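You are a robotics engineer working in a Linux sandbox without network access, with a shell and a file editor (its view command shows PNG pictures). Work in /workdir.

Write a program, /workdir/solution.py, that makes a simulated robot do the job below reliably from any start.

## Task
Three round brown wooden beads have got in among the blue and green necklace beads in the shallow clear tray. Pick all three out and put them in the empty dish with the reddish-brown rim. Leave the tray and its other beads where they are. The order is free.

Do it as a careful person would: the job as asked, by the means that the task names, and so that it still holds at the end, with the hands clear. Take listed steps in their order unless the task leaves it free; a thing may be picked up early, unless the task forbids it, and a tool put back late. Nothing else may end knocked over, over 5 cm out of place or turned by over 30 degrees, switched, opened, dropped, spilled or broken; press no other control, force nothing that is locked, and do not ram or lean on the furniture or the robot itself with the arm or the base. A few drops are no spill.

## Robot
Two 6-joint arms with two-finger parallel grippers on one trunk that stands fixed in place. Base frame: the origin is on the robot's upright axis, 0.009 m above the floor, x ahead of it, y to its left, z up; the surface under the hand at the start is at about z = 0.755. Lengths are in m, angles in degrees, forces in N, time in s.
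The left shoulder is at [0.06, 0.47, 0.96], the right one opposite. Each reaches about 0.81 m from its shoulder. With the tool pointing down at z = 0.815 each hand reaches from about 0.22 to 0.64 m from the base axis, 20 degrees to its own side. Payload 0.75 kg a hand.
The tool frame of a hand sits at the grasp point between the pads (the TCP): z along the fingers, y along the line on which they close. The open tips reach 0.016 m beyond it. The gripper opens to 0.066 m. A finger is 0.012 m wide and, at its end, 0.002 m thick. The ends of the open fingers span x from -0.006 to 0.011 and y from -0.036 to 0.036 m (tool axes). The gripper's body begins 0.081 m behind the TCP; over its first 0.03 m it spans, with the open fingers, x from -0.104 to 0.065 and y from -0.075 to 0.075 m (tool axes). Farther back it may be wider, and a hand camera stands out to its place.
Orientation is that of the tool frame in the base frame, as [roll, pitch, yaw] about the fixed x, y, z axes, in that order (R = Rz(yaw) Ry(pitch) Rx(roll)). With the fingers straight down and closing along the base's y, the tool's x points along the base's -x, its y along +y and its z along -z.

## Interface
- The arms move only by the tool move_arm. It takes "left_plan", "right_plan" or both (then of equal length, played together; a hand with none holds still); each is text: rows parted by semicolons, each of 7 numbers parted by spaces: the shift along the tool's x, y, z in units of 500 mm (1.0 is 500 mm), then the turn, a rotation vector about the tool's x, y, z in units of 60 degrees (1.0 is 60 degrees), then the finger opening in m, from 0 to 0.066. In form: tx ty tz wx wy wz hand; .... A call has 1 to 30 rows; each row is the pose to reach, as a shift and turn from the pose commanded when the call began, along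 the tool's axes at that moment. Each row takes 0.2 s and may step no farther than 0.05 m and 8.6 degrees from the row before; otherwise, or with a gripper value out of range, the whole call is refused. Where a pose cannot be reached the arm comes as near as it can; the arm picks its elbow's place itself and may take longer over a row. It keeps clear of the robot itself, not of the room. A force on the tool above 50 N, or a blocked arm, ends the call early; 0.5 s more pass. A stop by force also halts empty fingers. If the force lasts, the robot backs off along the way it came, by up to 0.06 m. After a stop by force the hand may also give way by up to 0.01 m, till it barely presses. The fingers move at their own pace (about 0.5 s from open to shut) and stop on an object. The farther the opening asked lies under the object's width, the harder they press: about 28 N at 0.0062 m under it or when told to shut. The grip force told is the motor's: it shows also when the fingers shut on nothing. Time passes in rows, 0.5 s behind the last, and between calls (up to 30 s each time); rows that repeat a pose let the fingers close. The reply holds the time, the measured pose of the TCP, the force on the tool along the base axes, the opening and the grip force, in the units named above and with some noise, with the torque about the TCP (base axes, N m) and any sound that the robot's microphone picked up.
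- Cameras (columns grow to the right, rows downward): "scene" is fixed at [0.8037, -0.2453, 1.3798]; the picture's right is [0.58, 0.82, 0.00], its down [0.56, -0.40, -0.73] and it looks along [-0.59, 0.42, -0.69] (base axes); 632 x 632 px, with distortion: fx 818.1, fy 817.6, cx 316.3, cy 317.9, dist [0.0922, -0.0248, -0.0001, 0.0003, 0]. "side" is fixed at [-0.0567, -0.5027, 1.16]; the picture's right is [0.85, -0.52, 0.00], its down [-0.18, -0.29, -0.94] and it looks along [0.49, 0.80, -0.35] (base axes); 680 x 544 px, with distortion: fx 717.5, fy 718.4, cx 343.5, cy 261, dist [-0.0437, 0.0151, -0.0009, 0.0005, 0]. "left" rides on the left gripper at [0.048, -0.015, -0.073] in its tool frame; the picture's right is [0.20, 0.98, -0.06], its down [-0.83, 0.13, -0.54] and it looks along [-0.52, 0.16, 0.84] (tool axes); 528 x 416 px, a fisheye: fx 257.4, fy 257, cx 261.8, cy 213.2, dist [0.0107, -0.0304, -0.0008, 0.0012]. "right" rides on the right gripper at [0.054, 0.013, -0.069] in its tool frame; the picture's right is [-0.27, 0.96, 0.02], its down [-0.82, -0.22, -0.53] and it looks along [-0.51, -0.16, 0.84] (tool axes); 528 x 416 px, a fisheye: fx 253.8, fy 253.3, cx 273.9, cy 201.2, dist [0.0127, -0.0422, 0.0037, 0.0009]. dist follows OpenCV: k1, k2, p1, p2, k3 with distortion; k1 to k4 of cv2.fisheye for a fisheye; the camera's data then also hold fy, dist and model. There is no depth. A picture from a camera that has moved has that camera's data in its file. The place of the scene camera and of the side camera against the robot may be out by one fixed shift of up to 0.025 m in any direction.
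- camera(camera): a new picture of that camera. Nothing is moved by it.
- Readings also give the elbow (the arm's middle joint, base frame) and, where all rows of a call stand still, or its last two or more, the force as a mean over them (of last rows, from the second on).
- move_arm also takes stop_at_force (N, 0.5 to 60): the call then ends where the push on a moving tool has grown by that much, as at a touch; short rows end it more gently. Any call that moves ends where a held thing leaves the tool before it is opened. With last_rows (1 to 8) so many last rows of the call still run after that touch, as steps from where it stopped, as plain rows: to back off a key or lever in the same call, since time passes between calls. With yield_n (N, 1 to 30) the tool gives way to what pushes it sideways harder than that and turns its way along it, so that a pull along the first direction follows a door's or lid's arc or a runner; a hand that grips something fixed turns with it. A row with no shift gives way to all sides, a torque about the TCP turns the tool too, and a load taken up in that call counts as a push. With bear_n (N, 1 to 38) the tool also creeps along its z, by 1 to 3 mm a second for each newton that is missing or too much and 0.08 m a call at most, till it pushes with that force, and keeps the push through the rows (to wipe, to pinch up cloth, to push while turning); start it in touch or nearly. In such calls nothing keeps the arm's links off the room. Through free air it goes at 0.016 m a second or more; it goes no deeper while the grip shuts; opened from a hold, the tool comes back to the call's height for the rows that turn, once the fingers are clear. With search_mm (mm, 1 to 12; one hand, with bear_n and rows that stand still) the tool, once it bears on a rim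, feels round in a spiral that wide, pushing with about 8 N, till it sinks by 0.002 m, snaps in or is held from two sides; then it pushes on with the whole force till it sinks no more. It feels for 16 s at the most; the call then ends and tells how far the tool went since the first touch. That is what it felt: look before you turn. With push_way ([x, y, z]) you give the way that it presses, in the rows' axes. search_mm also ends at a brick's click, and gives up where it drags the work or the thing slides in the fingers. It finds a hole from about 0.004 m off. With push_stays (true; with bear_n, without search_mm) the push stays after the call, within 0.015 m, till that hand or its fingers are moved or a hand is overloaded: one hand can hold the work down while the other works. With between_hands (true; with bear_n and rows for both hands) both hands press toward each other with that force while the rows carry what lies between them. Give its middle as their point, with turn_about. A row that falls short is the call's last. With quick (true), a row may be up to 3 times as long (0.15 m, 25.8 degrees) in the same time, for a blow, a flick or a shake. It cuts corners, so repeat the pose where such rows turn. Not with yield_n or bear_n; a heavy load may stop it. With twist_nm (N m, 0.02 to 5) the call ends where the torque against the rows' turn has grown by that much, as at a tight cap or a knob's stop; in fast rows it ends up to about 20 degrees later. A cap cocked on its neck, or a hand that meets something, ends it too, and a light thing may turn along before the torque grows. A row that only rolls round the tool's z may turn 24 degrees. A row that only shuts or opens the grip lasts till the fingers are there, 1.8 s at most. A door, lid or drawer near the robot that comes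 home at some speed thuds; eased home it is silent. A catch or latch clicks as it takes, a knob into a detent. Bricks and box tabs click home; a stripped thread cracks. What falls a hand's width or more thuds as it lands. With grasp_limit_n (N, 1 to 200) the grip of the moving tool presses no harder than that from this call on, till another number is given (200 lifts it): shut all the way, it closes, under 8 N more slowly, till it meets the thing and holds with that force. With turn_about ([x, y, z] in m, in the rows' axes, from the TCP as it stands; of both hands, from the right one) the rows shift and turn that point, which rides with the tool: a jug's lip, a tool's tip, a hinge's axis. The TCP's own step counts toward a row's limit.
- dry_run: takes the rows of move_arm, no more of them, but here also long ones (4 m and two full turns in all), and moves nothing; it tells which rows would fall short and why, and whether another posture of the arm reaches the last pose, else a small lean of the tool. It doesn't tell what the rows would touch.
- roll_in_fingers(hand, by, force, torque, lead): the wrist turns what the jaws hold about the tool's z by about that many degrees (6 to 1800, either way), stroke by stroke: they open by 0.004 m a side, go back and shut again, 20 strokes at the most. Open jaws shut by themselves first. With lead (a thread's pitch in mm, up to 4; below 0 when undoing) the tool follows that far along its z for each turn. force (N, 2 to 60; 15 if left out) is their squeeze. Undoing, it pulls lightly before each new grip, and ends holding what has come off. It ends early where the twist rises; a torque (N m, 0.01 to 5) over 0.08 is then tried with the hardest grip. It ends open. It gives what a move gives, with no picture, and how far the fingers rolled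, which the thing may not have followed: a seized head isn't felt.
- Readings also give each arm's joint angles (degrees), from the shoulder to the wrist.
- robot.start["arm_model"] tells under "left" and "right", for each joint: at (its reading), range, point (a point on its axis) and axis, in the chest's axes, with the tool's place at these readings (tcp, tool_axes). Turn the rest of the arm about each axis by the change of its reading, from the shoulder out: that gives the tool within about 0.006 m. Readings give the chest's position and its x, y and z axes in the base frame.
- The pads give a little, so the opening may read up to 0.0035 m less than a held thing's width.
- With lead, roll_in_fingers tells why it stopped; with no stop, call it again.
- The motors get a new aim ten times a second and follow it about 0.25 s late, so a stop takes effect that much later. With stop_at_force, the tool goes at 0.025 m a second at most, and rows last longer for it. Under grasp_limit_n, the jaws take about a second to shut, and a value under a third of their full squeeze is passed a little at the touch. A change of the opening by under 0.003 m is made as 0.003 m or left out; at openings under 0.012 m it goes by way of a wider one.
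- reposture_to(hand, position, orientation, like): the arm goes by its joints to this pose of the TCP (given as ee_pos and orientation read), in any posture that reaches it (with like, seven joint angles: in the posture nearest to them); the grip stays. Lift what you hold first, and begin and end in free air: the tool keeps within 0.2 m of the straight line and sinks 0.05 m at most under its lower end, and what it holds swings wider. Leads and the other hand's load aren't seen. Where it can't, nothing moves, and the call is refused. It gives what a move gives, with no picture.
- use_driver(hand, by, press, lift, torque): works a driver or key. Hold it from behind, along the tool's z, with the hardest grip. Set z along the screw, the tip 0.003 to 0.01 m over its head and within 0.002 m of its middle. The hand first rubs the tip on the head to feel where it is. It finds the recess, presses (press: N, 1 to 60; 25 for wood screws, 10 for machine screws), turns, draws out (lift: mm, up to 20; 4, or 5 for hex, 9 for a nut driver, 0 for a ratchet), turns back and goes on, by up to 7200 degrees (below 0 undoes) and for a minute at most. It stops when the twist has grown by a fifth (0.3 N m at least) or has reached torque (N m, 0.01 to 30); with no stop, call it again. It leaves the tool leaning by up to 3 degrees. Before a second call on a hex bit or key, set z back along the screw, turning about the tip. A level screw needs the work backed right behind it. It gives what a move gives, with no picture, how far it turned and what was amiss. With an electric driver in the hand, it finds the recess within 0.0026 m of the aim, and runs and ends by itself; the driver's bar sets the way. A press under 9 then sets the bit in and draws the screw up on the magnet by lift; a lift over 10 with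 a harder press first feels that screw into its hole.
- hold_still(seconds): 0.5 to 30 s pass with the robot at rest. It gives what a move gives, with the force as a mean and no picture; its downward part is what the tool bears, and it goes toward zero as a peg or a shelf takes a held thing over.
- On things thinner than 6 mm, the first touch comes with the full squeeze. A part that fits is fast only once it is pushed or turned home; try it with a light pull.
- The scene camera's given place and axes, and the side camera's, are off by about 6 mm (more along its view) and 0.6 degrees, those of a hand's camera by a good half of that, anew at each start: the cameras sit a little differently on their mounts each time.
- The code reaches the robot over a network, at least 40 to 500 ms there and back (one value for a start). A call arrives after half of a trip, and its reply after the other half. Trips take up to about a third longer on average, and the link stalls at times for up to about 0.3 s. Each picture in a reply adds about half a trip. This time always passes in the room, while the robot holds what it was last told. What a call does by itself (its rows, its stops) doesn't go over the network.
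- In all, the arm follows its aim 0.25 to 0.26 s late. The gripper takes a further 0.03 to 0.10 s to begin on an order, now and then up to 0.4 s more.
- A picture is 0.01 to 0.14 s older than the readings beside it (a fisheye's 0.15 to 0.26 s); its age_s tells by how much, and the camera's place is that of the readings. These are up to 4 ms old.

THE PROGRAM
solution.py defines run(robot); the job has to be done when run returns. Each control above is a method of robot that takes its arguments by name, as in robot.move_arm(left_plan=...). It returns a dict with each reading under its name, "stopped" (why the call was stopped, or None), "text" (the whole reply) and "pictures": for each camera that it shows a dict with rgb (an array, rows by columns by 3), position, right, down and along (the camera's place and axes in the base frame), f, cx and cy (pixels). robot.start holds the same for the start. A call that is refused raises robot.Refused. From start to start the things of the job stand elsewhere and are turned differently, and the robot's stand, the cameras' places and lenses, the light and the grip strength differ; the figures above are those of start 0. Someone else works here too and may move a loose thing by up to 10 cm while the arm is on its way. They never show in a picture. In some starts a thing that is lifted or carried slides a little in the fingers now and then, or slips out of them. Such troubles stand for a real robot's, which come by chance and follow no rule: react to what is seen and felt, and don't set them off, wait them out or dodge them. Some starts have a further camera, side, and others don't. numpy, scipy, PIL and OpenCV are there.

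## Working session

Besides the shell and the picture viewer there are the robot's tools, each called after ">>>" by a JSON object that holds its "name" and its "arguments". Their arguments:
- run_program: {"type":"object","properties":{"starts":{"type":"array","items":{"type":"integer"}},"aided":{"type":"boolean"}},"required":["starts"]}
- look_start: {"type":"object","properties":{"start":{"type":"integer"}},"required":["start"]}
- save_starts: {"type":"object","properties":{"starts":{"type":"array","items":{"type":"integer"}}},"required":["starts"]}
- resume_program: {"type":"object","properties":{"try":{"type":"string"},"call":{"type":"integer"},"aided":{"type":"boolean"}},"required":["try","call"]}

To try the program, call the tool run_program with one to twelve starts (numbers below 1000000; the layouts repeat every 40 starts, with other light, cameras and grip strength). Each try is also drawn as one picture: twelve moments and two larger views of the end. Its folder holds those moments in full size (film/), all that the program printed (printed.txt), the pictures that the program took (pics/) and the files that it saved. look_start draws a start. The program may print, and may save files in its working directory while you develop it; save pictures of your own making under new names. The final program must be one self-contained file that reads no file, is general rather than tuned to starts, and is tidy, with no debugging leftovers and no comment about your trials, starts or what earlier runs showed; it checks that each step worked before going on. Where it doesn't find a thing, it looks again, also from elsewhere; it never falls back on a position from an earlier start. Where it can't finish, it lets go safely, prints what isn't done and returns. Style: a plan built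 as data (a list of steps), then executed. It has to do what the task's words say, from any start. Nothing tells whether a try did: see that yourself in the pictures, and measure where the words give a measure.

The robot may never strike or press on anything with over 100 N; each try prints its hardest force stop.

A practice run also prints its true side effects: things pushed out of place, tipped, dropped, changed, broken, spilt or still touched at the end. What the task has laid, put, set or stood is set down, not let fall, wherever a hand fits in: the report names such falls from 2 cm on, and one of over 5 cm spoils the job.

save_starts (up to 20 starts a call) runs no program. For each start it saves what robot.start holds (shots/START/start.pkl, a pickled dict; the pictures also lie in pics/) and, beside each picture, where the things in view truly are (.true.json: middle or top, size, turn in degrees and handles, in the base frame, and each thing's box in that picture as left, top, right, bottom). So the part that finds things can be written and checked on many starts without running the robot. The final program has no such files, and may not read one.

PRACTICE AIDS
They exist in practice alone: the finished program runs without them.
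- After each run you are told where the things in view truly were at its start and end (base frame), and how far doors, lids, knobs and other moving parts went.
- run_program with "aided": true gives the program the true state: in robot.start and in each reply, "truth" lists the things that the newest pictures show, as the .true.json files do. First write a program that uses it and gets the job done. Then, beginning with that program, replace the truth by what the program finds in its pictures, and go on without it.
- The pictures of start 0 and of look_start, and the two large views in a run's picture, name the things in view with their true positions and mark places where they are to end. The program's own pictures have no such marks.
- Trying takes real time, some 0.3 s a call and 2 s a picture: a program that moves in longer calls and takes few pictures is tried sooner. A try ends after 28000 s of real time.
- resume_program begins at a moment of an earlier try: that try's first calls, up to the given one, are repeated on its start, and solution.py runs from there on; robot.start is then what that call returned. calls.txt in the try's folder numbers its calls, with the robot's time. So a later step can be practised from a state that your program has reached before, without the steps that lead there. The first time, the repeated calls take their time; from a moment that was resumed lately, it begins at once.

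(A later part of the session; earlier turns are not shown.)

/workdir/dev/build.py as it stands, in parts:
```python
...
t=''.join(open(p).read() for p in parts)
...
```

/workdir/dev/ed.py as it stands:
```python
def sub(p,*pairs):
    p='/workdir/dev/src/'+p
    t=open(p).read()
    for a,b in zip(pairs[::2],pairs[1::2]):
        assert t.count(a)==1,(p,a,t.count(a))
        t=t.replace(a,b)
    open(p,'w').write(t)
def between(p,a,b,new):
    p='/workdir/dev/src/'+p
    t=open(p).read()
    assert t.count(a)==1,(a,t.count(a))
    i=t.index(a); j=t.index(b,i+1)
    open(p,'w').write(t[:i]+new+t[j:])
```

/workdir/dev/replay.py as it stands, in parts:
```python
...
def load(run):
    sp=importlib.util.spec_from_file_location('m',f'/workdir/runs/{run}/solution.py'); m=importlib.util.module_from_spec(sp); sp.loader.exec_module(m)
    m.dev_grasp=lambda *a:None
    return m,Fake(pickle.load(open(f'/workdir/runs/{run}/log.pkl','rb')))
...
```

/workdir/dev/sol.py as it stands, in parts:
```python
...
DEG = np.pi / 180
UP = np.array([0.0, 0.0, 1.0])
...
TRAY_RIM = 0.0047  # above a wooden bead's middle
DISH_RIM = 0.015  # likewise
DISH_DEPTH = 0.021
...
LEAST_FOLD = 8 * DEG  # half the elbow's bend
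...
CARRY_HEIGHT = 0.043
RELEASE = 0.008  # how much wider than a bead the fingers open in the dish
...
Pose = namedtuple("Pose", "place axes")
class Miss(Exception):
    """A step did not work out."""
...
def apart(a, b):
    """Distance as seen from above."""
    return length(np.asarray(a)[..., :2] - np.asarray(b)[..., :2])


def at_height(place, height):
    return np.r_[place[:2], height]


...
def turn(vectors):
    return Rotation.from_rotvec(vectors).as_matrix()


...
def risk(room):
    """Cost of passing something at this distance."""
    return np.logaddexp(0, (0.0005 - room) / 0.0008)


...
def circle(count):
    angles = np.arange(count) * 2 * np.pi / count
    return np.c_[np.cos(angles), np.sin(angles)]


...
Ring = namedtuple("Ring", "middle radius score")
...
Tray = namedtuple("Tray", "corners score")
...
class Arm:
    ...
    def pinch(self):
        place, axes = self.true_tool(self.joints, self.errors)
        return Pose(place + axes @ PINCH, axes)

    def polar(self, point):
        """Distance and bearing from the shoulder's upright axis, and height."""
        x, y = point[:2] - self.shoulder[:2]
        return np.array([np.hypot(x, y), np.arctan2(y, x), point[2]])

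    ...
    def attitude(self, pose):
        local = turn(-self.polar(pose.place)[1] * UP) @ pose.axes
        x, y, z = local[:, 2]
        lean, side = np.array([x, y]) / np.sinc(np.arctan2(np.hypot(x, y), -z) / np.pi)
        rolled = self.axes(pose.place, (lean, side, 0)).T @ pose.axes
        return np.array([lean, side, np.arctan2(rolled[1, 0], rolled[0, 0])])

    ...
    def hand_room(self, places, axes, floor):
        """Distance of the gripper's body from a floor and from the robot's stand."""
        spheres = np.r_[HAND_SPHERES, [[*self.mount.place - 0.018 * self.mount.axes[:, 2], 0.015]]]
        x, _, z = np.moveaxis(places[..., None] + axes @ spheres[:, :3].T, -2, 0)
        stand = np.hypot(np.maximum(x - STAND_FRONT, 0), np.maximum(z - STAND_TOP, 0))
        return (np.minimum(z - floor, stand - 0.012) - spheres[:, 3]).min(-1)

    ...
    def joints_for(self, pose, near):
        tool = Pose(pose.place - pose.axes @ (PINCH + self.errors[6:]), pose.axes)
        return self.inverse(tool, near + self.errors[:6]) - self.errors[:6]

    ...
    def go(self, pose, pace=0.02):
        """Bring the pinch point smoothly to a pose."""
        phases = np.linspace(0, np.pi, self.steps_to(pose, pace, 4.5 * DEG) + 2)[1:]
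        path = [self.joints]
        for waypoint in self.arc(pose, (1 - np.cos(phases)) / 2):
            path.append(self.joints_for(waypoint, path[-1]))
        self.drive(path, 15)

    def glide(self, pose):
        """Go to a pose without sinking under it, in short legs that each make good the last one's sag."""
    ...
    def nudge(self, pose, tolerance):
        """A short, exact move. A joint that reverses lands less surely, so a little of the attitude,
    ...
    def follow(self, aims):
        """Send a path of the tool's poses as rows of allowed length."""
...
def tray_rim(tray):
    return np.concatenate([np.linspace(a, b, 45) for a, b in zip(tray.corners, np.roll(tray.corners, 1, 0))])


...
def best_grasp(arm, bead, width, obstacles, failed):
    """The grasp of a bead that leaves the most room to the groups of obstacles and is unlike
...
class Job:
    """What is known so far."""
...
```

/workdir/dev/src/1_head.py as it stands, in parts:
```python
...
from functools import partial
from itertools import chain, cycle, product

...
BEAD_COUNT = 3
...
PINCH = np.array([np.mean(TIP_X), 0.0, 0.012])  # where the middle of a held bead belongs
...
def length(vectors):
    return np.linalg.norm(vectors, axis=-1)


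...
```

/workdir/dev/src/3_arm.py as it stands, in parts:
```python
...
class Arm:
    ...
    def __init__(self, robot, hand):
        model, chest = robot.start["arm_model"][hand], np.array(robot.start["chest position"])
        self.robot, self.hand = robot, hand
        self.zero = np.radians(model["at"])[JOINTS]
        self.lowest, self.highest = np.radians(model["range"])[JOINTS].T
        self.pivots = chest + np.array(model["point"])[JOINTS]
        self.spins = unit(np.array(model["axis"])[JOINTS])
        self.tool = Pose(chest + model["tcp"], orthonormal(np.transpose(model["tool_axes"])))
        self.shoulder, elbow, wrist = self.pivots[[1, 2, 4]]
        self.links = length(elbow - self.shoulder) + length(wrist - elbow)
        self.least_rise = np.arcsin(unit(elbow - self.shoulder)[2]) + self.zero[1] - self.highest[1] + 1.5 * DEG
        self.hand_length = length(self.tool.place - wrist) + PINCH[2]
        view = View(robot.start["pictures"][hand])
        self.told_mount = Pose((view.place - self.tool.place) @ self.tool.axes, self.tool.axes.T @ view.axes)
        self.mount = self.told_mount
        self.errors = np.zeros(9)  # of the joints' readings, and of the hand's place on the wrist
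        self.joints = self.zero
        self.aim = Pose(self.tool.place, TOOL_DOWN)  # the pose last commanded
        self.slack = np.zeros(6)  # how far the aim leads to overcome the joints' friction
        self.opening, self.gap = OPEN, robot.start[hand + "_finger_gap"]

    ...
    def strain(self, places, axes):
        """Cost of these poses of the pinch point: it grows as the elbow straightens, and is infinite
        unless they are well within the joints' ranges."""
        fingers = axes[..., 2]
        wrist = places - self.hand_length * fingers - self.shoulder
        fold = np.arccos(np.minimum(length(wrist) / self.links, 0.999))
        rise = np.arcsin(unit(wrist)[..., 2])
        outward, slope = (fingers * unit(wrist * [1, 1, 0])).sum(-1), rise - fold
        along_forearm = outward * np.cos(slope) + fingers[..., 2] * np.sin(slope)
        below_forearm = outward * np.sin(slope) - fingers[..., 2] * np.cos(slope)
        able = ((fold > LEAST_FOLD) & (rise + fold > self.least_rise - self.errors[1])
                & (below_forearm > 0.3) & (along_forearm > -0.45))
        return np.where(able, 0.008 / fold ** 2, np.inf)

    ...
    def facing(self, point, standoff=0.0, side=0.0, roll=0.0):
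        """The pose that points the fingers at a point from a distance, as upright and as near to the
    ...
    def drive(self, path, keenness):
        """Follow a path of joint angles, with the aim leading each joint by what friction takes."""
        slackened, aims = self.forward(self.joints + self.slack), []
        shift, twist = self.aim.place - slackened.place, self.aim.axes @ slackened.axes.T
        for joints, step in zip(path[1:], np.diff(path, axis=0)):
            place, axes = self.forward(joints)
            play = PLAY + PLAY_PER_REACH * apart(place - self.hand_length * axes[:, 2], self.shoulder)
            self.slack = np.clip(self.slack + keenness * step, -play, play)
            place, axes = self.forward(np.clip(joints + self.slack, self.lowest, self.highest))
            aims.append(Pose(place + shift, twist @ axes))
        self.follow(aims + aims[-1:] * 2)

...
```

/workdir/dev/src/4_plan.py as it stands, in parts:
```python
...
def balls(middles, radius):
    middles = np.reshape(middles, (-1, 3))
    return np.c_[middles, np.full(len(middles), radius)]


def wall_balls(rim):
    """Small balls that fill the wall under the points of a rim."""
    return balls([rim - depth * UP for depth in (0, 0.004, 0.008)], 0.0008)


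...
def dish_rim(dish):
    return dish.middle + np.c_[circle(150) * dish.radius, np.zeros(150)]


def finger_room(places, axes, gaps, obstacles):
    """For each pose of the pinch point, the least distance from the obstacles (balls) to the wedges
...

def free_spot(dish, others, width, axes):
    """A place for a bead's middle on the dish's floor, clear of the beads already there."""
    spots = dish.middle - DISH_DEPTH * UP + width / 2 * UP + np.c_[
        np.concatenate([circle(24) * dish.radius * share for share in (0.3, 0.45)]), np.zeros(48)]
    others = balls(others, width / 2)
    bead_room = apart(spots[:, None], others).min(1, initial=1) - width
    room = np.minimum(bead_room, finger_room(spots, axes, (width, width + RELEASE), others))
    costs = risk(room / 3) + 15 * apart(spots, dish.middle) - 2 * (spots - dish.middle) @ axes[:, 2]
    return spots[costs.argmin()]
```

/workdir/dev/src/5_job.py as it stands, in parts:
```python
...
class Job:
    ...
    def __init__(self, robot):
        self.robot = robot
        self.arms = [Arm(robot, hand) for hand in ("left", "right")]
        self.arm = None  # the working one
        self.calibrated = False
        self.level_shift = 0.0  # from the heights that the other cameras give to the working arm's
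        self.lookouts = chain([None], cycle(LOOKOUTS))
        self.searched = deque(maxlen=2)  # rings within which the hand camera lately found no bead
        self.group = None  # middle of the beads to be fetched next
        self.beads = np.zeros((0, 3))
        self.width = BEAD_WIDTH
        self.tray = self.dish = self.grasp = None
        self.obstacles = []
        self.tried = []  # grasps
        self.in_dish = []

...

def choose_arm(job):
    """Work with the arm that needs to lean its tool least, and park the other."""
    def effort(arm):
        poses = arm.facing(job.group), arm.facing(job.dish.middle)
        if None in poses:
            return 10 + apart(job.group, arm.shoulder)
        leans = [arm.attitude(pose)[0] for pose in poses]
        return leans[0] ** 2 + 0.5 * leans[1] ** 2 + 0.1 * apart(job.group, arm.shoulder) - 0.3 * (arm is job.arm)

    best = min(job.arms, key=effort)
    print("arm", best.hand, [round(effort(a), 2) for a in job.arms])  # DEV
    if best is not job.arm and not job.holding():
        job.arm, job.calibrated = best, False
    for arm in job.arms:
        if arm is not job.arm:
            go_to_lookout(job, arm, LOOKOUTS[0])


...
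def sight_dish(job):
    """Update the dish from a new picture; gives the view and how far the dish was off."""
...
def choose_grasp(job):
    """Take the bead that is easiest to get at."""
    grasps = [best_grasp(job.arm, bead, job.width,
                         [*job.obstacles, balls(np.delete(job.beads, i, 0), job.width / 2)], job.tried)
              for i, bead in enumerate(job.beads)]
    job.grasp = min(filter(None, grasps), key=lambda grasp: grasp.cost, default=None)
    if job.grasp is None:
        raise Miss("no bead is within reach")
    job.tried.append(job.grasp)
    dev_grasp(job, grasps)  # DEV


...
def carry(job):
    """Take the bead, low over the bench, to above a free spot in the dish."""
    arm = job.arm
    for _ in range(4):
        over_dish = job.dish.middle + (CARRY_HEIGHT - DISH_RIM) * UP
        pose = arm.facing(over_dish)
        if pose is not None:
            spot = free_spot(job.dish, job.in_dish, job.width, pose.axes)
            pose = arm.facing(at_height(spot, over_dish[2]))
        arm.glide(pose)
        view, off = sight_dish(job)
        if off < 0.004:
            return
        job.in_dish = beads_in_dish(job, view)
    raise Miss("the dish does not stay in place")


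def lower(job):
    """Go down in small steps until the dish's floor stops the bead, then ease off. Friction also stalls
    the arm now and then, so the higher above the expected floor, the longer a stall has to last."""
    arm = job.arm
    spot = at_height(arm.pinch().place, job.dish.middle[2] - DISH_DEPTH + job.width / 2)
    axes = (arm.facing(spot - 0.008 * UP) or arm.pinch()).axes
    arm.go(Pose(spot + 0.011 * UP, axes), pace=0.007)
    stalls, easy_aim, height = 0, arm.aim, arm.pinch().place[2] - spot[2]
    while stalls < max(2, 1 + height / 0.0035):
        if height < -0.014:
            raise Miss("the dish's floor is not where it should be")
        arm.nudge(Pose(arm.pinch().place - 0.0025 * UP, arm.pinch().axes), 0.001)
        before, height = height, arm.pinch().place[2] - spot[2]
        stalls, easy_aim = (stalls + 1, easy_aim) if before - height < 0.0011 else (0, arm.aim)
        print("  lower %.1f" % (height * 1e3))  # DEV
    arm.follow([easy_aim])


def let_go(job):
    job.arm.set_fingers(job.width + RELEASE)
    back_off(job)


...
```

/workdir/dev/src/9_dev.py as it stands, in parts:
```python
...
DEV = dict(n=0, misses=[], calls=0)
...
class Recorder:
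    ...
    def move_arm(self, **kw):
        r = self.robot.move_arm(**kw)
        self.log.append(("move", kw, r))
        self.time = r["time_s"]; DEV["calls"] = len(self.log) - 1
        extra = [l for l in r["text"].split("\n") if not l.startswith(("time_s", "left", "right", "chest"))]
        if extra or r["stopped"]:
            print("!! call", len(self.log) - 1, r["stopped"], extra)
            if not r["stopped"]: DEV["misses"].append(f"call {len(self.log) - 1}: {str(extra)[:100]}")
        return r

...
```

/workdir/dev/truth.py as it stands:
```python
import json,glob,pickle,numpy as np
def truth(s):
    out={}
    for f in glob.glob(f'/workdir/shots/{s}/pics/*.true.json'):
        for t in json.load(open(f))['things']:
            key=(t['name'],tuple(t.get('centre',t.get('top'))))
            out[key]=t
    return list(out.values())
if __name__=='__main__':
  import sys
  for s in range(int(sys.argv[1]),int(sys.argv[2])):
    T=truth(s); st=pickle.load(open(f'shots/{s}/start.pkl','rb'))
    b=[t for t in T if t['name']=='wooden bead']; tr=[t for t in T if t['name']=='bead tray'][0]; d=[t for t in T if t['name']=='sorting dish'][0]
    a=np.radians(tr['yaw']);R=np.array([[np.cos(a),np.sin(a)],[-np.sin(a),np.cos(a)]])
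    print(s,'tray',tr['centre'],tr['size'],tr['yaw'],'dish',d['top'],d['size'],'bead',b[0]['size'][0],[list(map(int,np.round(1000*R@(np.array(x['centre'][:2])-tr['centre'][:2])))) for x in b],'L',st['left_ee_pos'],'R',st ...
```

```bash
cd /workdir/dev; cat ed.py; cat build.py; python - <<'E'
from ed import *
sub('3_arm.py','''        """Cost of these poses of the pinch point: it grows as the elbow straightens, and is infinite
        unless they are well within the joints' ranges."""''','''        """Cost of these poses of the pinch point: it grows as the elbow straightens and the upper arm
        nears its lowest, and is infinite unless they are well within the joints' ranges."""''',
'''        able = ((fold > LEAST_FOLD) & (rise + fold > self.least_rise - self.errors[1])
                & (below_forearm > 0.3) & (along_forearm > -0.45))
        return np.where(able, 0.008 / fold ** 2, np.inf)''','''        spare = rise + fold - self.least_rise + self.errors[1]
        able = (fold > LEAST_FOLD) & (spare > 0) & (below_forearm > 0.3) & (along_forearm > -0.45)
        return np.where(able, 0.008 / fold ** 2 + 0.3 * np.exp(-spare / (1.5 * DEG)), np.inf)''')
between('4_plan.py','def free_spot(','return spots[costs.argmin()]','''def free_spot(arm, dish, others, width):
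    """The pose that puts a bead on the dish's floor, within easy reach and clear of the rim and
    the beads already there, or None."""
    offsets = np.concatenate([circle(18) * dish.radius * share for share in (0.3, 0.45)])
    poses = list(filter(None, (arm.facing(dish.middle + [*offset, width / 2 - DISH_DEPTH]) for offset in offsets)))
    if not poses:
        return None
    spots, axes = map(np.array, zip(*poses))
    others = balls(others, width / 2)
    bead_room = apart(spots[:, None], others).min(1, initial=1) - width
    costs = (arm.strain(spots, axes) + risk(bead_room / 3) + 15 * apart(spots, dish.middle)
             - 2 * ((spots - dish.middle) * axes[..., 2]).sum(1))
    for group in (others, wall_balls(dish_rim(dish))):
        costs += risk(finger_room(spots, axes, (width, width + RELEASE), group) / 3)
    XX''')
E
tail -25 src/4_plan.py
```

```text
def sub(p,*pairs):
    p='/workdir/dev/src/'+p
    t=open(p).read()
    for a,b in zip(pairs[::2],pairs[1::2]):
        assert t.count(a)==1,(p,a,t.count(a))
        t=t.replace(a,b)
    open(p,'w').write(t)
def between(p,a,b,new):
    p='/workdir/dev/src/'+p
    t=open(p).read()
    assert t.count(a)==1,(a,t.count(a))
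    i=t.index(a); j=t.index(b,i+1)
    open(p,'w').write(t[:i]+new+t[j:])
import sys,glob,re
final=len(sys.argv)>1 and sys.argv[1]=='final'
parts=sorted(glob.glob('/workdir/dev/src/[1-5]_*.py'))
t=''.join(open(p).read() for p in parts)
clean=''.join(l for l in t.splitlines(True) if not l.rstrip().endswith('# DEV'))
dev=t+open('/workdir/dev/src/9_dev.py').read()
if 'inject' in sys.argv: dev+=open('/workdir/dev/src/8_inject.py').read()
open('/workdir/dev/sol.py','w').write(dev)
if not (len(sys.argv)>1 and sys.argv[1]=='offline'):
    open('/workdir/solution.py','w').write(clean if final else dev)
        floor_room = places[:, 2] + (axes[:, 2] @ tips.T).min(1) - bead[2] + width / 2
        costs = awkwardness + 0.5 * risk(floor_room) + 2 * risk(margin) + 50 * abs(across) - 70 * deeper
        for group in obstacles:
            costs = costs + risk(finger_room(places, axes, (width, opening), group))
        grasps.append(Grasp(costs.min(), bead, axes[costs.argmin()], offset, opening))
    return min(grasps, key=lambda grasp: grasp.cost)


def free_spot(arm, dish, others, width):
    """The pose that puts a bead on the dish's floor, within easy reach and clear of the rim and
    the beads already there, or None."""
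    offsets = np.concatenate([circle(18) * dish.radius * share for share in (0.3, 0.45)])
    poses = list(filter(None, (arm.facing(dish.middle + [*offset, width / 2 - DISH_DEPTH]) for offset in offsets)))
    if not poses:
        return None
    spots, axes = map(np.array, zip(*poses))
    others = balls(others, width / 2)
    bead_room = apart(spots[:, None], others).min(1, initial=1) - width
    costs = (arm.strain(spots, axes) + risk(bead_room / 3) + 15 * apart(spots, dish.middle)
             - 2 * ((spots - dish.middle) * axes[..., 2]).sum(1))
    for group in (others, wall_balls(dish_rim(dish))):
        costs += risk(finger_room(spots, axes, (width, width + RELEASE), group) / 3)
    XXreturn spots[costs.argmin()]
```

```bash
cd /workdir/dev; python - <<'E'
from ed import *
sub('4_plan.py','XXreturn spots[costs.argmin()]','return poses[costs.argmin()]')
between('5_job.py','def choose_arm(job):','    if best is not job.arm and not','''def choose_arm(job):
    """Work with the arm that has to reach least far, and park the other."""
    def stretch(arm):
        distance = max(apart(job.group, arm.shoulder) + 0.03, apart(job.dish.middle, arm.shoulder) - 0.01)
        return distance + 0.05 * job.shortfalls[arm] - 0.04 * (arm is job.arm)

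    best = min(job.arms, key=stretch)
    print("arm", best.hand, [round(stretch(a), 3) for a in job.arms])  # DEV
''')
sub('5_job.py','''        self.calibrated = False
''','''        self.shortfalls = Counter()  # how often each arm did not reach
        self.calibrated = False
''',
'''        self.tray = self.dish = self.grasp = None
''','''        self.tray = self.dish = self.grasp = self.spot = None
''',
'''    if job.grasp is None:
        raise Miss("no bead is within reach")
''','''    if job.grasp is None or free_spot(job.arm, job.dish, job.in_dish, job.width) is None:
        job.shortfalls[job.arm] += 1
        raise Miss("the beads or the dish are out of reach")
''')
between('5_job.py','''    for _ in range(4):
        over_dish''','''        view, off = sight_dish(job)
        if off''','''    for _ in range(4):
        job.spot = free_spot(arm, job.dish, job.in_dish, job.width)
        if job.spot is None:
            raise Miss("the dish is out of reach")
        print("spot", (job.spot.place - job.dish.middle) * 1e3, arm.attitude(job.spot) / DEG)  # DEV
        arm.glide(Pose(at_height(job.spot.place, job.dish.middle[2] - DISH_RIM + CARRY_HEIGHT), job.spot.axes))
''')
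between('5_job.py','''    spot = at_height(arm.pinch().place, job.dish.middle[2] - DISH_DEPTH''','''

def let_go''','''    level = job.dish.middle[2] - DISH_DEPTH + job.width / 2
    arm.go(Pose(at_height(job.spot.place, level + 0.011), job.spot.axes), pace=0.007)
    stalls, easy_aim, height = 0, arm.aim, arm.pinch().place[2] - level
    while stalls < np.clip(1 + height / 0.0035, 2, 6) and height > -0.014:
        arm.nudge(Pose(arm.pinch().place - 0.0025 * UP, arm.pinch().axes), 0.001)
        stalls += 1
        if arm.pinch().place[2] - level < height - 0.0011 * stalls:
            stalls, easy_aim, height = 0, arm.aim, arm.pinch().place[2] - level
        print("  lower %.1f" % ((arm.pinch().place[2] - level) * 1e3))  # DEV
    arm.follow([easy_aim])
    if abs(height) > 0.014:
        raise Miss("the dish's floor is not where it should be")
''')
sub('9_dev.py','''if not l.startswith(("time_s", "left", "right", "chest"))]''','''if not l.startswith(("time_s", "left", "right", "chest", "stops so far"))]''')
E
python build.py offline; for r in 011_start51 011_start54 011_start55 011_start56 011_start59 011_start60 011_start62 011_start65 011_start69; do echo $r; grep "^  lower\|^== let" ../runs/$r/debug.txt | awk '/lower/{printf "%s ", $2; next}{print ""}'; done
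```

```text
011_start51
12.1 8.7 5.9 4.4 1.9 2.0 2.1 
9.1 6.9 4.7 2.9 2.9 2.9 
12.2 9.5 8.2 4.9 3.5 1.5 1.6 1.6 
011_start54
5.9 4.0 1.6 1.5 1.3 
10.5 6.4 4.9 2.6 2.6 2.6 
9.1 4.0 3.6 3.1 
011_start55
8.9 5.2 4.7 4.8 4.6 
10.0 7.2 4.4 4.2 4.1 4.2 
8.3 5.5 5.5 5.2 5.5 
011_start56
5.4 4.6 4.7 4.6 
9.1 7.5 5.4 5.4 5.4 5.4 
6.8 4.0 3.4 3.5 3.5 
011_start59
9.6 8.3 5.5 3.3 0.3 -0.9 -0.7 -0.8 
9.2 7.3 4.4 2.2 1.2 1.2 
10.4 7.9 5.6 3.1 1.1 1.3 1.3 
011_start60
12.5 10.4 8.1 5.8 2.4 1.6 1.3 
13.8 12.5 9.5 7.6 4.2 4.0 4.0 3.9 
7.8 7.7 3.8 2.0 1.8 1.9 
011_start62
8.8 6.2 3.9 1.6 1.6 1.1 
9.4 7.0 4.1 2.8 2.4 1.6 
8.0 7.8 7.9 8.2 6.2 3.7 1.5 -0.9 -0.9 -0.8 
011_start65
7.7 6.0 3.2 3.2 3.3 
8.8 6.8 5.2 5.3 5.3 5.1 
8.3 7.6 6.3 4.7 4.7 4.7 4.8 
011_start69
14.3 9.3 9.6 5.0 5.0 3.5 -1.5 -1.5 -1.5 
10.3 6.2 3.8 3.8 -0.3 -0.4 -0.6 
11.1 9.2 3.1 3.2 0.4 0.4 0.5 
```

```bash
cd /workdir/dev; python - <<'E'
from ed import *
between('5_job.py','''        stalls += 1
''','''    arm.follow([easy_aim])''','''        before, height = height, min(height, arm.pinch().place[2] - level)
        stalls, easy_aim = (stalls + 1, easy_aim) if before - height < 0.0011 else (0, arm.aim)
        print("  lower %.1f" % ((arm.pinch().place[2] - level) * 1e3))  # DEV
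''')
E
python build.py offline; cat > t_reach.py <<'E'
import pickle,time,types,sys
from sol import *
from truth import truth
np.set_printoptions(precision=0,suppress=True,linewidth=220)
dz=float(sys.argv[1])
for s in map(int,sys.argv[2:]):
    st=pickle.load(open(f'../shots/{s}/start.pkl','rb'));T=truth(s)
    B=np.array([t['centre'] for t in T if t['name']=='wooden bead'])+dz*UP;D=[t for t in T if 'top' in t][0]; tr=[t for t in T if t['name']=='bead tray'][0]
    job=Job(types.SimpleNamespace(start=st)); job.group=B.mean(0); w=tr['size'][0]/5.52
    dish=Ring(np.r_[D['top'][:2],job.group[2]+DISH_RIM],0.052,1)
    arm=min(job.arms,key=lambda arm:max(apart(job.group, arm.shoulder) + 0.03, apart(dish.middle, arm.shoulder) - 0.01))
    R=turn(np.radians(tr['yaw'])*UP); c=np.r_[tr['centre'][:2],job.group[2]+TRAY_RIM]
    tray=Tray(c+(np.array([[-1,-1,0],[1,-1,0],[1,1,0],[-1,1,0]])*(np.r_[tr['size'][:2],0]-.001)/2)@R.T,1)
    out=[];t0=time.time()
    while len(B):
        gs=[best_grasp(arm,b,w,[wall_balls(tray_rim(tray)),balls(np.delete(B,k,0),w/2)],[]) for k,b in enumerate(B)]
        if not any(gs): out.append('NONE');break
        k=int(np.argmin([g.cost if g else 99 for g in gs]));g=gs[k];B=np.delete(B,k,0)
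        p=(g.bead-g.axes@g.offset)[None]
        room=min(finger_room(p,g.axes[None],(w,g.opening),o)[0] for o in [wall_balls(tray_rim(tray)),balls(B,w/2)])
        out.append('%.2f %s r%.1f q%.0f'%(g.cost,arm.attitude(Pose(g.bead,g.axes))/DEG,room*1e3,arm.joints_for(Pose(p[0],g.axes),arm.zero)[1]/DEG))
    print(s,arm.hand[0],' | '.join(out),'%.1fs'%(time.time()-t0))
    out=[];t0=time.time();inn=[]
    for _ in range(3):
        p=free_spot(arm,dish,inn,w)
        if p is None: out.append('NONE');break
        inn.append(p.place)
        d=(p.place-dish.middle)@turn(arm.polar(p.place)[1]*UP)
        out.append('%s %s q%.1f rim%.0f h%.0f'%(d[:2]*1e3,arm.attitude(p)/DEG,arm.joints_for(p,arm.zero)[1]/DEG,1e3*finger_room(p.place[None],p.axes[None],(w,w+RELEASE),wall_balls(dish_rim(dish)))[0],1e3*arm.hand_room(p.place,p.axes,p.place[2])))
    print('     ',' | '.join(out),'%.1fs'%(time.time()-t0))
E
python t_reach.py 0 24 2 35 7 32 18 14 21 26 19 13 27; python t_reach.py -0.012 24 2 35 7
```

```text
24 l 0.18 [  8. -12.  60.] r2.7 q58 | 0.19 [-4.  6. 60.] r3.1 q61 | 0.77 [  8. -12. -30.] r1.8 q53 3.2s
      [15.  3.] [ 40.   0. -15.] q68.7 rim1000 h15 | [  0. -16.] [ 34.  -6. -30.] q67.9 rim1000 h15 | [-7. 22.] [32.  0. -0.] q66.7 rim-3 h23 0.3s
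2 l 0.35 [ 20.  18. -40.] r3.0 q66 | 0.51 [ 32.  12. -20.] r3.2 q67 | 0.93 [ 16. -12. -20.] r1.7 q67 1.3s
      [ -6. -14.] [ 36.  -0. -15.] q68.0 rim1000 h16 | [-23.   6.] [30. -0.  0.] q67.4 rim-2 h24 | [-4. 15.] [ 38.   0. -30.] q67.2 rim1000 h19 0.3s
35 l 0.22 [28.  0. -0.] r4.9 q66 | 0.49 [16.  6. 30.] r2.8 q66 | 0.91 [ 24. -12.   0.] r1.1 q66 1.3s
      [ -6. -15.] [ 36.  -0. -15.] q65.9 rim1000 h21 | [14.  7.] [ 42.  -0. -30.] q68.3 rim1000 h18 | [-19.  13.] [30. -0.  0.] q66.4 rim-3 h26 0.3s
7 l 0.65 [ 32.  12. -20.] r2.3 q67 | 1.17 [ 44.   0. -10.] r2.3 q68 | 2.23 [ 24.  -6. -10.] r-0.6 q69 0.9s
      [-16.  -1.] [ 6. -0.  0.] q48.3 rim1000 h64 | [16.  1.] [10. -0.  0.] q52.7 rim1000 h62 | [ 3. 23.] [8. 0. 0.] q51.2 rim4 h64 0.3s
32 l 0.02 [ 8. -6. 40.] r10.9 q59 | 0.11 [-4.  6. 40.] r2.5 q60 | 1.87 [  8. -30. -90.] r0.2 q59 3.1s
      [13. -9.] [ 36.   0. -15.] q67.0 rim1000 h19 | [-16.  -1.] [26. -0. -0.] q66.1 rim1000 h32 | [11. 20.] [ 36.   0. -15.] q66.5 rim6 h19 0.3s
18 l -0.01 [  0.   0. -20.] r3.9 q52 | 0.03 [ 0.  0. 50.] r6.0 q62 | 0.24 [  8. -18.  70.] r2.6 q57 3.6s
      [23. -3.] [ 40.  -6. -30.] q67.5 rim14 h13 | [-10. -12.] [ 30. -18. -15.] q66.8 rim1000 h10 | [ 5. 15.] [ 34.  -6. -15.] q65.9 rim1000 h18 0.3s
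14 l 0.02 [  8.  -0. -10.] r3.3 q52 | 0.04 [ 8. -6. 50.] r4.9 q58 | 0.12 [ 0.  6. 80.] r3.0 q61 2.1s
      [  5. -15.] [ 36.   0. -15.] q66.7 rim1000 h20 | [-15.   3.] [30.  0.  0.] q65.0 rim1000 h26 | [21. 11.] [ 42.  -0. -30.] q67.6 rim17 h16 0.3s
21 l 0.21 [  8. -12.  50.] r2.5 q64 | 0.09 [  8.   6. -40.] r5.2 q66 | 0.22 [ 16.  12. -40.] r3.4 q66 1.3s
      [ -6. -14.] [-16. -24. -15.] q61.1 rim1000 h15 | [14.  7.] [-10. -12. -15.] q57.6 rim1000 h21 | [-9. 13.] [-14. -12. -15.] q56.7 rim1000 h20 0.3s
26 l 0.09 [  0.   0. -10.] r3.2 q51 | -0.00 [ 0.  0. 70.] r6.5 q55 | 0.24 [-0.  6. 90.] r2.4 q53 3.2s
      [  5. -15.] [ 16. -12. -15.] q63.8 rim1000 h24 | [ 1. 16.] [14. -0. -0.] q63.2 rim1000 h26 | [-21. -11.] [  8. -12. -15.] q63.9 rim11 h23 0.3s
19 r 0.12 [ 16.   6. -10.] r3.6 q60 | 0.08 [  8.  12. -60.] r3.8 q61 | 0.26 [  8. -12.  80.] r3.4 q64 1.8s
      [-13.   9.] [-10.  12.  15.] q28.8 rim1000 h23 | [16.  2.] [-8.  6.  0.] q30.4 rim1000 h26 | [ -8. -22.] [-6.  6.  0.] q26.5 rim2 h30 0.3s
13 l 0.18 [  0.   0. -30.] r2.6 q39 | 0.22 [-20. -18. -40.] r3.9 q49 | 0.29 [-20. -12. -20.] r2.5 q45 1.7s
      [-15.   2.] [0. 0. 0.] q28.8 rim1000 h65 | [15. -2.] [0. 0. 0.] q32.1 rim1000 h65 | [ 0. 23.] [ 0.  0. -0.] q30.4 rim5 h65 0.3s
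27 r 0.10 [ 0. -6. -0.] r2.9 q45 | 0.00 [ 0.  0. 70.] r5.2 q49 | 0.13 [-0. 12. 90.] r2.6 q48 3.5s
      [-15.   2.] [ 0.  0. -0.] q20.2 rim1000 h65 | [15. -2.] [0. 0. 0.] q24.2 rim1000 h65 | [ 0. 23.] [ 0.  0. -0.] q22.1 rim5 h65 0.3s
24 l 0.18 [  8. -12.  60.] r2.7 q59 | 0.19 [-4.  6. 60.] r3.1 q62 | 0.77 [  8. -12. -30.] r1.8 q54 3.2s
      [  6. -15.] [ 38.  -0. -30.] q68.8 rim1000 h6 | [ 6. 15.] [ 38.   0. -15.] q68.8 rim1000 h19 | [-15.   3.] [ 32.  -6. -15.] q66.8 rim1000 h18 0.3s
2 l 0.38 [20. -6. 30.] r2.8 q66 | 0.57 [ 32.   6. -20.] r3.1 q67 | 0.99 [ 16. -12. -20.] r1.7 q68 1.2s
      [-11. -11.] [ 36.   0. -15.] q68.1 rim1000 h16 | [ 7. 14.] [ 44.  -0. -30.] q68.9 rim1000 h9 | [-19.  13.] [ 34.  -0. -15.] q66.8 rim-7 h20 0.3s
35 l 0.23 [32.  0.  0.] r5.1 q64 | 0.52 [16.  6. 30.] r2.8 q67 | 0.94 [ 24. -12.   0.] r1.1 q67 1.1s
      [ -0. -16.] [ 38.   0. -15.] q67.6 rim1000 h17 | [-23.  -3.] [30. -0. -0.] q66.4 rim-2 h26 | [14.  7.] [ 44.   0. -30.] q68.6 rim1000 h15 0.3s
7 l 0.67 [ 32.  12. -20.] r2.3 q68 | 1.31 [ 44.   0. -10.] r2.3 q69 | 2.23 [ 24.  -6. -10.] r-0.6 q70 0.9s
      [-16.  -1.] [ 6. -0.  0.] q49.3 rim1000 h64 | [16.  1.] [10. -0.  0.] q53.6 rim1000 h62 | [ 3. 23.] [8. 0. 0.] q52.1 rim4 h64 0.3s
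```

```bash
cd /workdir/dev; grep -n "hand_length" src/*; python - <<'E'
from ed import *
sub('3_arm.py','''        self.hand_length = length(self.tool.place - wrist) + PINCH[2]
''','''        self.wrist = (wrist - self.tool.place) @ self.tool.axes  # in the tool frame
''',
'wrist = places - self.hand_length * fingers - self.shoulder','wrist = places + axes @ (self.wrist - PINCH) - self.shoulder',
'apart(place - self.hand_length * axes[:, 2], self.shoulder)','apart(place + axes @ self.wrist, self.shoulder)',
'0.3 * np.exp(-spare','0.5 * np.exp(-spare')
sub('1_head.py','from itertools import chain, cycle, product','from itertools import chain, combinations, cycle, product')
t=open('src/4_plan.py').read()
t=t[:t.index('def free_spot(')]+'''def free_spot(arm, dish, others, width):
    """The pose that puts a bead on the dish's floor, or None. It is within easy reach, clear of
    the rim and of the beads already there, and leaves such spots for the beads still to come."""
    offsets = np.concatenate([circle(16) * dish.radius * share for share in (0.2, 0.33, 0.45)])
    poses = list(filter(None, (arm.facing(dish.middle + [*offset, width / 2 - DISH_DEPTH]) for offset in offsets)))
    if not poses:
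        return None
    spots, axes = map(np.array, zip(*poses))

    def crowding(obstacles):
        return risk(finger_room(spots, axes, (0, width + RELEASE), obstacles) / 3)

    costs = arm.strain(spots, axes) + 2 * crowding(wall_balls(dish_rim(dish))) + crowding(balls(others, width / 2))
    clashes = np.array([crowding(balls(spot, width / 2)) for spot in spots])
    orders = np.transpose(list(product(range(len(spots)), repeat=max(1, BEAD_COUNT - len(others)))))
    totals = costs[orders].sum(0) + sum(clashes[first, later] for first, later in combinations(orders, 2))
    return poses[orders[0, totals.argmin()]]
'''
open('src/4_plan.py','w').write(t)
E
python build.py offline; sed -i 's/finger_room(p.place\[None\],p.axes\[None\],(w,w+RELEASE),wall_balls(dish_rim(dish)))\[0\]/finger_room(np.array([p.place,p.place+.05*UP]),np.array([p.axes]*2),(w,w+RELEASE),wall_balls(dish_rim(dish)))[0]/' t_reach.py; python t_reach.py 0 24 2 35 7 32 18 14 21 26 19 13 27; python t_reach.py -0.012 24 2 35 7
```

```text
src/3_arm.py:18:        self.hand_length = length(self.tool.place - wrist) + PINCH[2]
src/3_arm.py:87:        wrist = places - self.hand_length * fingers - self.shoulder
src/3_arm.py:172:            play = PLAY + PLAY_PER_REACH * apart(place - self.hand_length * axes[:, 2], self.shoulder)
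24 l 0.18 [  8. -12.  60.] r2.7 q58 | 0.19 [-4.  6. 60.] r3.1 q61 | 0.77 [  8. -12. -30.] r1.8 q53 3.4s
      [ 10. -21.] [ 40.  -6. -30.] q67.8 rim-1 h10 | [16. 17.] [ 40.  -0. -75.] q68.7 rim-1 h9 | [-0. 10.] [ 36.  -0. -15.] q66.5 rim-1 h19 0.5s
2 l 0.38 [ 24.  18. -40.] r2.6 q63 | 0.57 [ 32.   6. -20.] r3.1 q66 | 1.02 [ 16.   6. -30.] r0.5 q66 1.4s
      [  4. -10.] [ 42.  -6. -30.] q67.8 rim-5 h16 | [-17. -17.] [ 34.  -0. -15.] q66.1 rim-2 h20 | [-21.  10.] [32.  0. -0.] q66.1 rim-3 h20 0.5s
35 l 0.24 [32.  0.  0.] r5.1 q63 | 0.54 [20.  6. 30.] r2.6 q62 | 0.96 [ 24. -12.   0.] r1.1 q66 1.4s
      [16. -6.] [ 44.   0. -30.] q67.7 rim-2 h15 | [  0. -17.] [ 38.   0. -15.] q66.4 rim2 h17 | [-17.   0.] [32. -0. -0.] q65.3 rim1 h23 0.5s
7 l 0.76 [ 32.  12. -20.] r2.3 q67 | 1.47 [ 44.   0. -10.] r2.3 q68 | 2.52 [ 28.  -6. -10.] r-1.0 q62 1.0s
      [23. -1.] [12.  0.  0.] q52.9 rim14 h59 | [ 0. 10.] [ 8. -0.  0.] q50.5 rim14 h64 | [-23.   1.] [ 4. -0.  0.] q48.2 rim9 h65 0.5s
32 l 0.02 [ 8. -6. 40.] r10.9 q59 | 0.12 [ 0.  0. 40.] r3.2 q57 | 1.87 [  8. -30. -90.] r0.2 q59 3.2s
      [ 21. -10.] [ 40.  -0. -30.] q67.0 rim4 h18 | [  3. -10.] [ 34.   0. -15.] q65.5 rim8 h22 | [-17.   1.] [28. -0. -0.] q63.9 rim3 h29 0.5s
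18 l -0.01 [  0.   0. -20.] r3.9 q52 | 0.04 [ 0.  0. 50.] r6.0 q62 | 0.24 [  8. -18.  70.] r2.6 q57 3.8s
      [21. 10.] [ 40.  -6. -15.] q66.9 rim-0 h15 | [ 13. -11.] [ 38. -12. -30.] q66.7 rim-2 h10 | [-1. 17.] [ 32.  -6. -15.] q65.4 rim-3 h19 0.5s
14 l 0.02 [  8.  -0. -10.] r3.3 q52 | 0.05 [ 8. -6. 50.] r4.9 q58 | 0.12 [ 0.  6. 80.] r3.0 q61 2.3s
      [ 10. -21.] [ 40.  -6. -15.] q65.4 rim3 h16 | [7. 7.] [ 38.  -0. -15.] q65.9 rim1 h17 | [-17.  -0.] [30.  0. -0.] q64.3 rim2 h26 0.5s
21 l 0.22 [  8. -12.  50.] r2.5 q64 | 0.14 [ 12.   6. -40.] r5.6 q63 | 0.25 [ 20.  12. -40.] r3.2 q64 1.7s
      [-22.  -9.] [-18. -24. -15.] q60.0 rim10 h16 | [  9. -21.] [-14. -24. -15.] q62.2 rim8 h12 | [-4. 10.] [-14. -12. -15.] q57.5 rim7 h19 0.5s
26 l 0.09 [  0.   0. -10.] r3.2 q51 | -0.00 [ 0.  0. 70.] r6.5 q55 | 0.24 [ -0.   6. -90.] r2.4 q52 3.2s
      [ 17. -16.] [ 20. -12. -15.] q63.7 rim12 h25 | [ 7. 16.] [16. -0.  0.] q63.1 rim10 h27 | [-12. -12.] [ 12. -12. -15.] q62.7 rim10 h23 0.5s
19 r 0.13 [ 16.   6. -10.] r3.6 q60 | 0.09 [  8.  12. -60.] r3.8 q61 | 0.27 [  8. -12.  80.] r3.4 q64 2.0s
      [-4. 23.] [-8. 18. 15.] q29.9 rim10 h23 | [-14. -11.] [-8.  6. 15.] q26.9 rim10 h25 | [17.  4.] [-4.  6. 15.] q28.5 rim11 h29 0.6s
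13 l 0.18 [  0.   0. -30.] r2.6 q39 | 0.23 [-20. -18. -40.] r3.9 q49 | 0.29 [-20. -12. -20.] r2.5 q45 2.0s
      [ -2. -17.] [0. 0. 0.] q30.2 rim10 h65 | [-3. 17.] [ 0.  0. -0.] q30.1 rim10 h65 | [23. -4.] [ 0.  0. -0.] q33.0 rim9 h65 0.6s
27 r 0.10 [ 0. -6. -0.] r2.9 q45 | 0.00 [ 0.  0. 70.] r5.2 q49 | 0.13 [ -0.  12. -90.] r2.6 q48 3.9s
      [ -1. -17.] [0. 0. 0.] q22.0 rim10 h65 | [-4. 17.] [ 0.  0. -0.] q21.6 rim10 h65 | [23. -3.] [0. 0. 0.] q25.2 rim9 h65 0.5s
24 l 0.18 [  8. -12.  60.] r2.7 q59 | 0.19 [-4.  6. 60.] r3.1 q62 | 0.77 [  8. -12. -30.] r1.8 q54 3.4s
      [  7. -15.] [ 40.  -0. -30.] q68.5 rim-1 h5 | [ 4. 10.] [ 38.   0. -15.] q68.4 rim-1 h19 | [-11. -13.] [ 34.  -6. -30.] q66.7 rim-4 h14 0.5s
2 l 0.39 [ 24. -12.  40.] r3.4 q63 | 0.68 [ 32.   6. -20.] r3.1 q67 | 1.09 [ 20. -12. -20.] r1.4 q64 1.2s
      [  4. -10.] [ 44.  -6. -30.] q68.6 rim-7 h13 | [-16.  17.] [ 36.   0. -15.] q66.6 rim-7 h16 | [-17. -17.] [ 36.   0. -15.] q66.4 rim-3 h16 0.5s
35 l 0.25 [32.  0.  0.] r5.1 q64 | 0.55 [20.  6. 30.] r2.6 q63 | 0.99 [ 28. -18.   0.] r1.6 q65 1.2s
      [ 17. -16.] [ 46.   0. -30.] q68.5 rim-4 h12 | [ -4. -10.] [ 38.  -0. -15.] q66.5 rim1 h17 | [-23.   0.] [32. -0. -0.] q64.7 rim-2 h23 0.5s
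7 l 0.79 [ 36.  12. -20.] r2.2 q63 | 1.54 [ 48.   0. -20.] r2.5 q66 | 2.51 [ 28.  -6. -10.] r-1.0 q63 0.9s
      [23. -1.] [12.  0.  0.] q53.8 rim14 h59 | [ 0. 10.] [ 8. -0.  0.] q51.4 rim14 h64 | [-23.   1.] [ 4. -0.  0.] q49.1 rim9 h65 0.5s
```

```bash
cd /workdir/dev; python - <<'E'
from ed import *
sub('3_arm.py','0.5 * np.exp(-spare / (1.5 * DEG))','0.3 * np.exp(-spare / (0.8 * DEG))')
E
python build.py offline; python t_reach.py 0 24 2 35 7 32 18 14 33 12 5; for r in 008_start2 009_start35 011_start54 011_start55; do grep -i "dish\|push\|moved" ../runs/$r/printed.txt | cut -c1-200; done; ls ../runs/011_start55; cat ../runs/011_start55/printed.txt | cut -c1-300
```

```text
24 l 0.18 [  8. -12.  60.] r2.7 q58 | 0.19 [-4.  6. 60.] r3.1 q61 | 0.77 [  8. -12. -30.] r1.8 q53 3.0s
      [10. -4.] [ 40.  -6. -15.] q67.7 rim-0 h17 | [16. 17.] [ 40.  -0. -75.] q68.7 rim-1 h9 | [-10.  -0.] [ 32.  -6. -15.] q66.3 rim-2 h17 0.4s
2 l 0.33 [ 20.  18. -40.] r3.0 q66 | 0.48 [ 32.  12. -20.] r3.2 q67 | 0.93 [ 16. -12. -20.] r1.7 q67 1.2s
      [-7.  8.] [ 36.  -0. -15.] q67.7 rim-3 h16 | [ -9. -22.] [ 36.  -0. -15.] q67.1 rim-2 h16 | [-23.   1.] [30. -0. -0.] q67.1 rim-1 h24 0.4s
35 l 0.22 [28.  0. -0.] r4.9 q66 | 0.50 [16.  6. 30.] r2.8 q66 | 0.92 [ 24. -12.   0.] r1.1 q66 1.2s
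      [22. -9.] [ 46.   0. -30.] q68.5 rim-2 h12 | [  1. -23.] [ 38.  -6. -15.] q66.8 rim1 h20 | [-17.   0.] [32. -0. -0.] q65.3 rim1 h23 0.4s
7 l 0.69 [ 32.  12. -20.] r2.3 q67 | 1.27 [ 44.   0. -10.] r2.3 q68 | 2.51 [ 28.  -6. -10.] r-1.0 q62 0.9s
      [23. -1.] [12.  0.  0.] q52.9 rim14 h59 | [ 0. 10.] [ 8. -0.  0.] q50.5 rim14 h64 | [-23.   1.] [ 4. -0.  0.] q48.2 rim9 h65 0.4s
32 l 0.02 [ 8. -6. 40.] r10.9 q59 | 0.12 [ 0.  0. 40.] r3.2 q57 | 1.87 [  8. -30. -90.] r0.2 q59 2.7s
      [ 16. -17.] [ 38.  -6. -15.] q66.9 rim7 h18 | [13. 11.] [ 36.   0. -15.] q67.2 rim4 h19 | [-10.   1.] [28. -0. -0.] q66.0 rim6 h29 0.4s
18 l -0.01 [  0.   0. -20.] r3.9 q52 | 0.04 [ 0.  0. 50.] r6.0 q62 | 0.24 [  8. -18.  70.] r2.6 q57 3.2s
      [ 18. -15.] [ 40. -12. -30.] q67.0 rim-2 h8 | [12. 13.] [ 36.  -6. -15.] q66.4 rim-1 h17 | [-10.   3.] [ 28. -12. -15.] q66.8 rim-2 h15 0.4s
14 l 0.02 [  8.  -0. -10.] r3.3 q52 | 0.05 [ 8. -6. 50.] r4.9 q58 | 0.12 [ 0.  6. 80.] r3.0 q61 1.9s
      [16. -6.] [ 40.  -0. -30.] q67.3 rim2 h19 | [  0. -10.] [ 34.  -0. -15.] q66.8 rim6 h23 | [-17.  -0.] [30.  0. -0.] q64.3 rim2 h26 0.4s
33 l 0.00 [ 0.  0. 70.] r5.7 q56 | 0.13 [-0. 18. 90.] r2.8 q57 | 0.20 [ 0. -6.  0.] r2.2 q49 3.3s
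      [18. 15.] [30. -0. -0.] q64.9 rim8 h28 | [ 16. -17.] [28. -0.  0.] q66.1 rim7 h31 | [-10.   1.] [22.  0.  0.] q63.1 rim10 h40 0.5s
12 l 0.01 [ 0.  0. 30.] r4.5 q55 | 0.17 [ 0.  0. 60.] r2.5 q50 | 0.20 [  8. -12.  50.] r2.4 q52 3.1s
      [ 17. -16.] [26. -6.  0.] q65.8 rim11 h25 | [17. 16.] [26. -0.  0.] q65.5 rim9 h33 | [-10.   0.] [18. -0.  0.] q64.4 rim12 h26 0.4s
5 l 0.04 [12.  0. -0.] r3.8 q58 | 0.15 [ 16. -18.  50.] r5.2 q63 | 0.32 [12.  6. 80.] r2.8 q61 1.6s
      [23.  1.] [ 30.  -6. -15.] q64.4 rim13 h25 | [  2. -23.] [ 24. -18. -15.] q65.1 rim9 h22 | [-0. 10.] [22. -6.  0.] q64.1 rim6 h23 0.4s
Done: all three wooden beads lie in the dish.
Done: all three wooden beads lie in the dish.
Done: all three wooden beads lie in the dish.
Done: all three wooden beads lie in the dish.
calls.txt
debug.txt
film
film.png
log.pkl
pics
printed.txt
solution.py
survey1.jpg
survey2.jpg
survey3.jpg
Done: all three wooden beads lie in the dish.
SUMMARY calls 148 time 274.6 cpu 11 []
```

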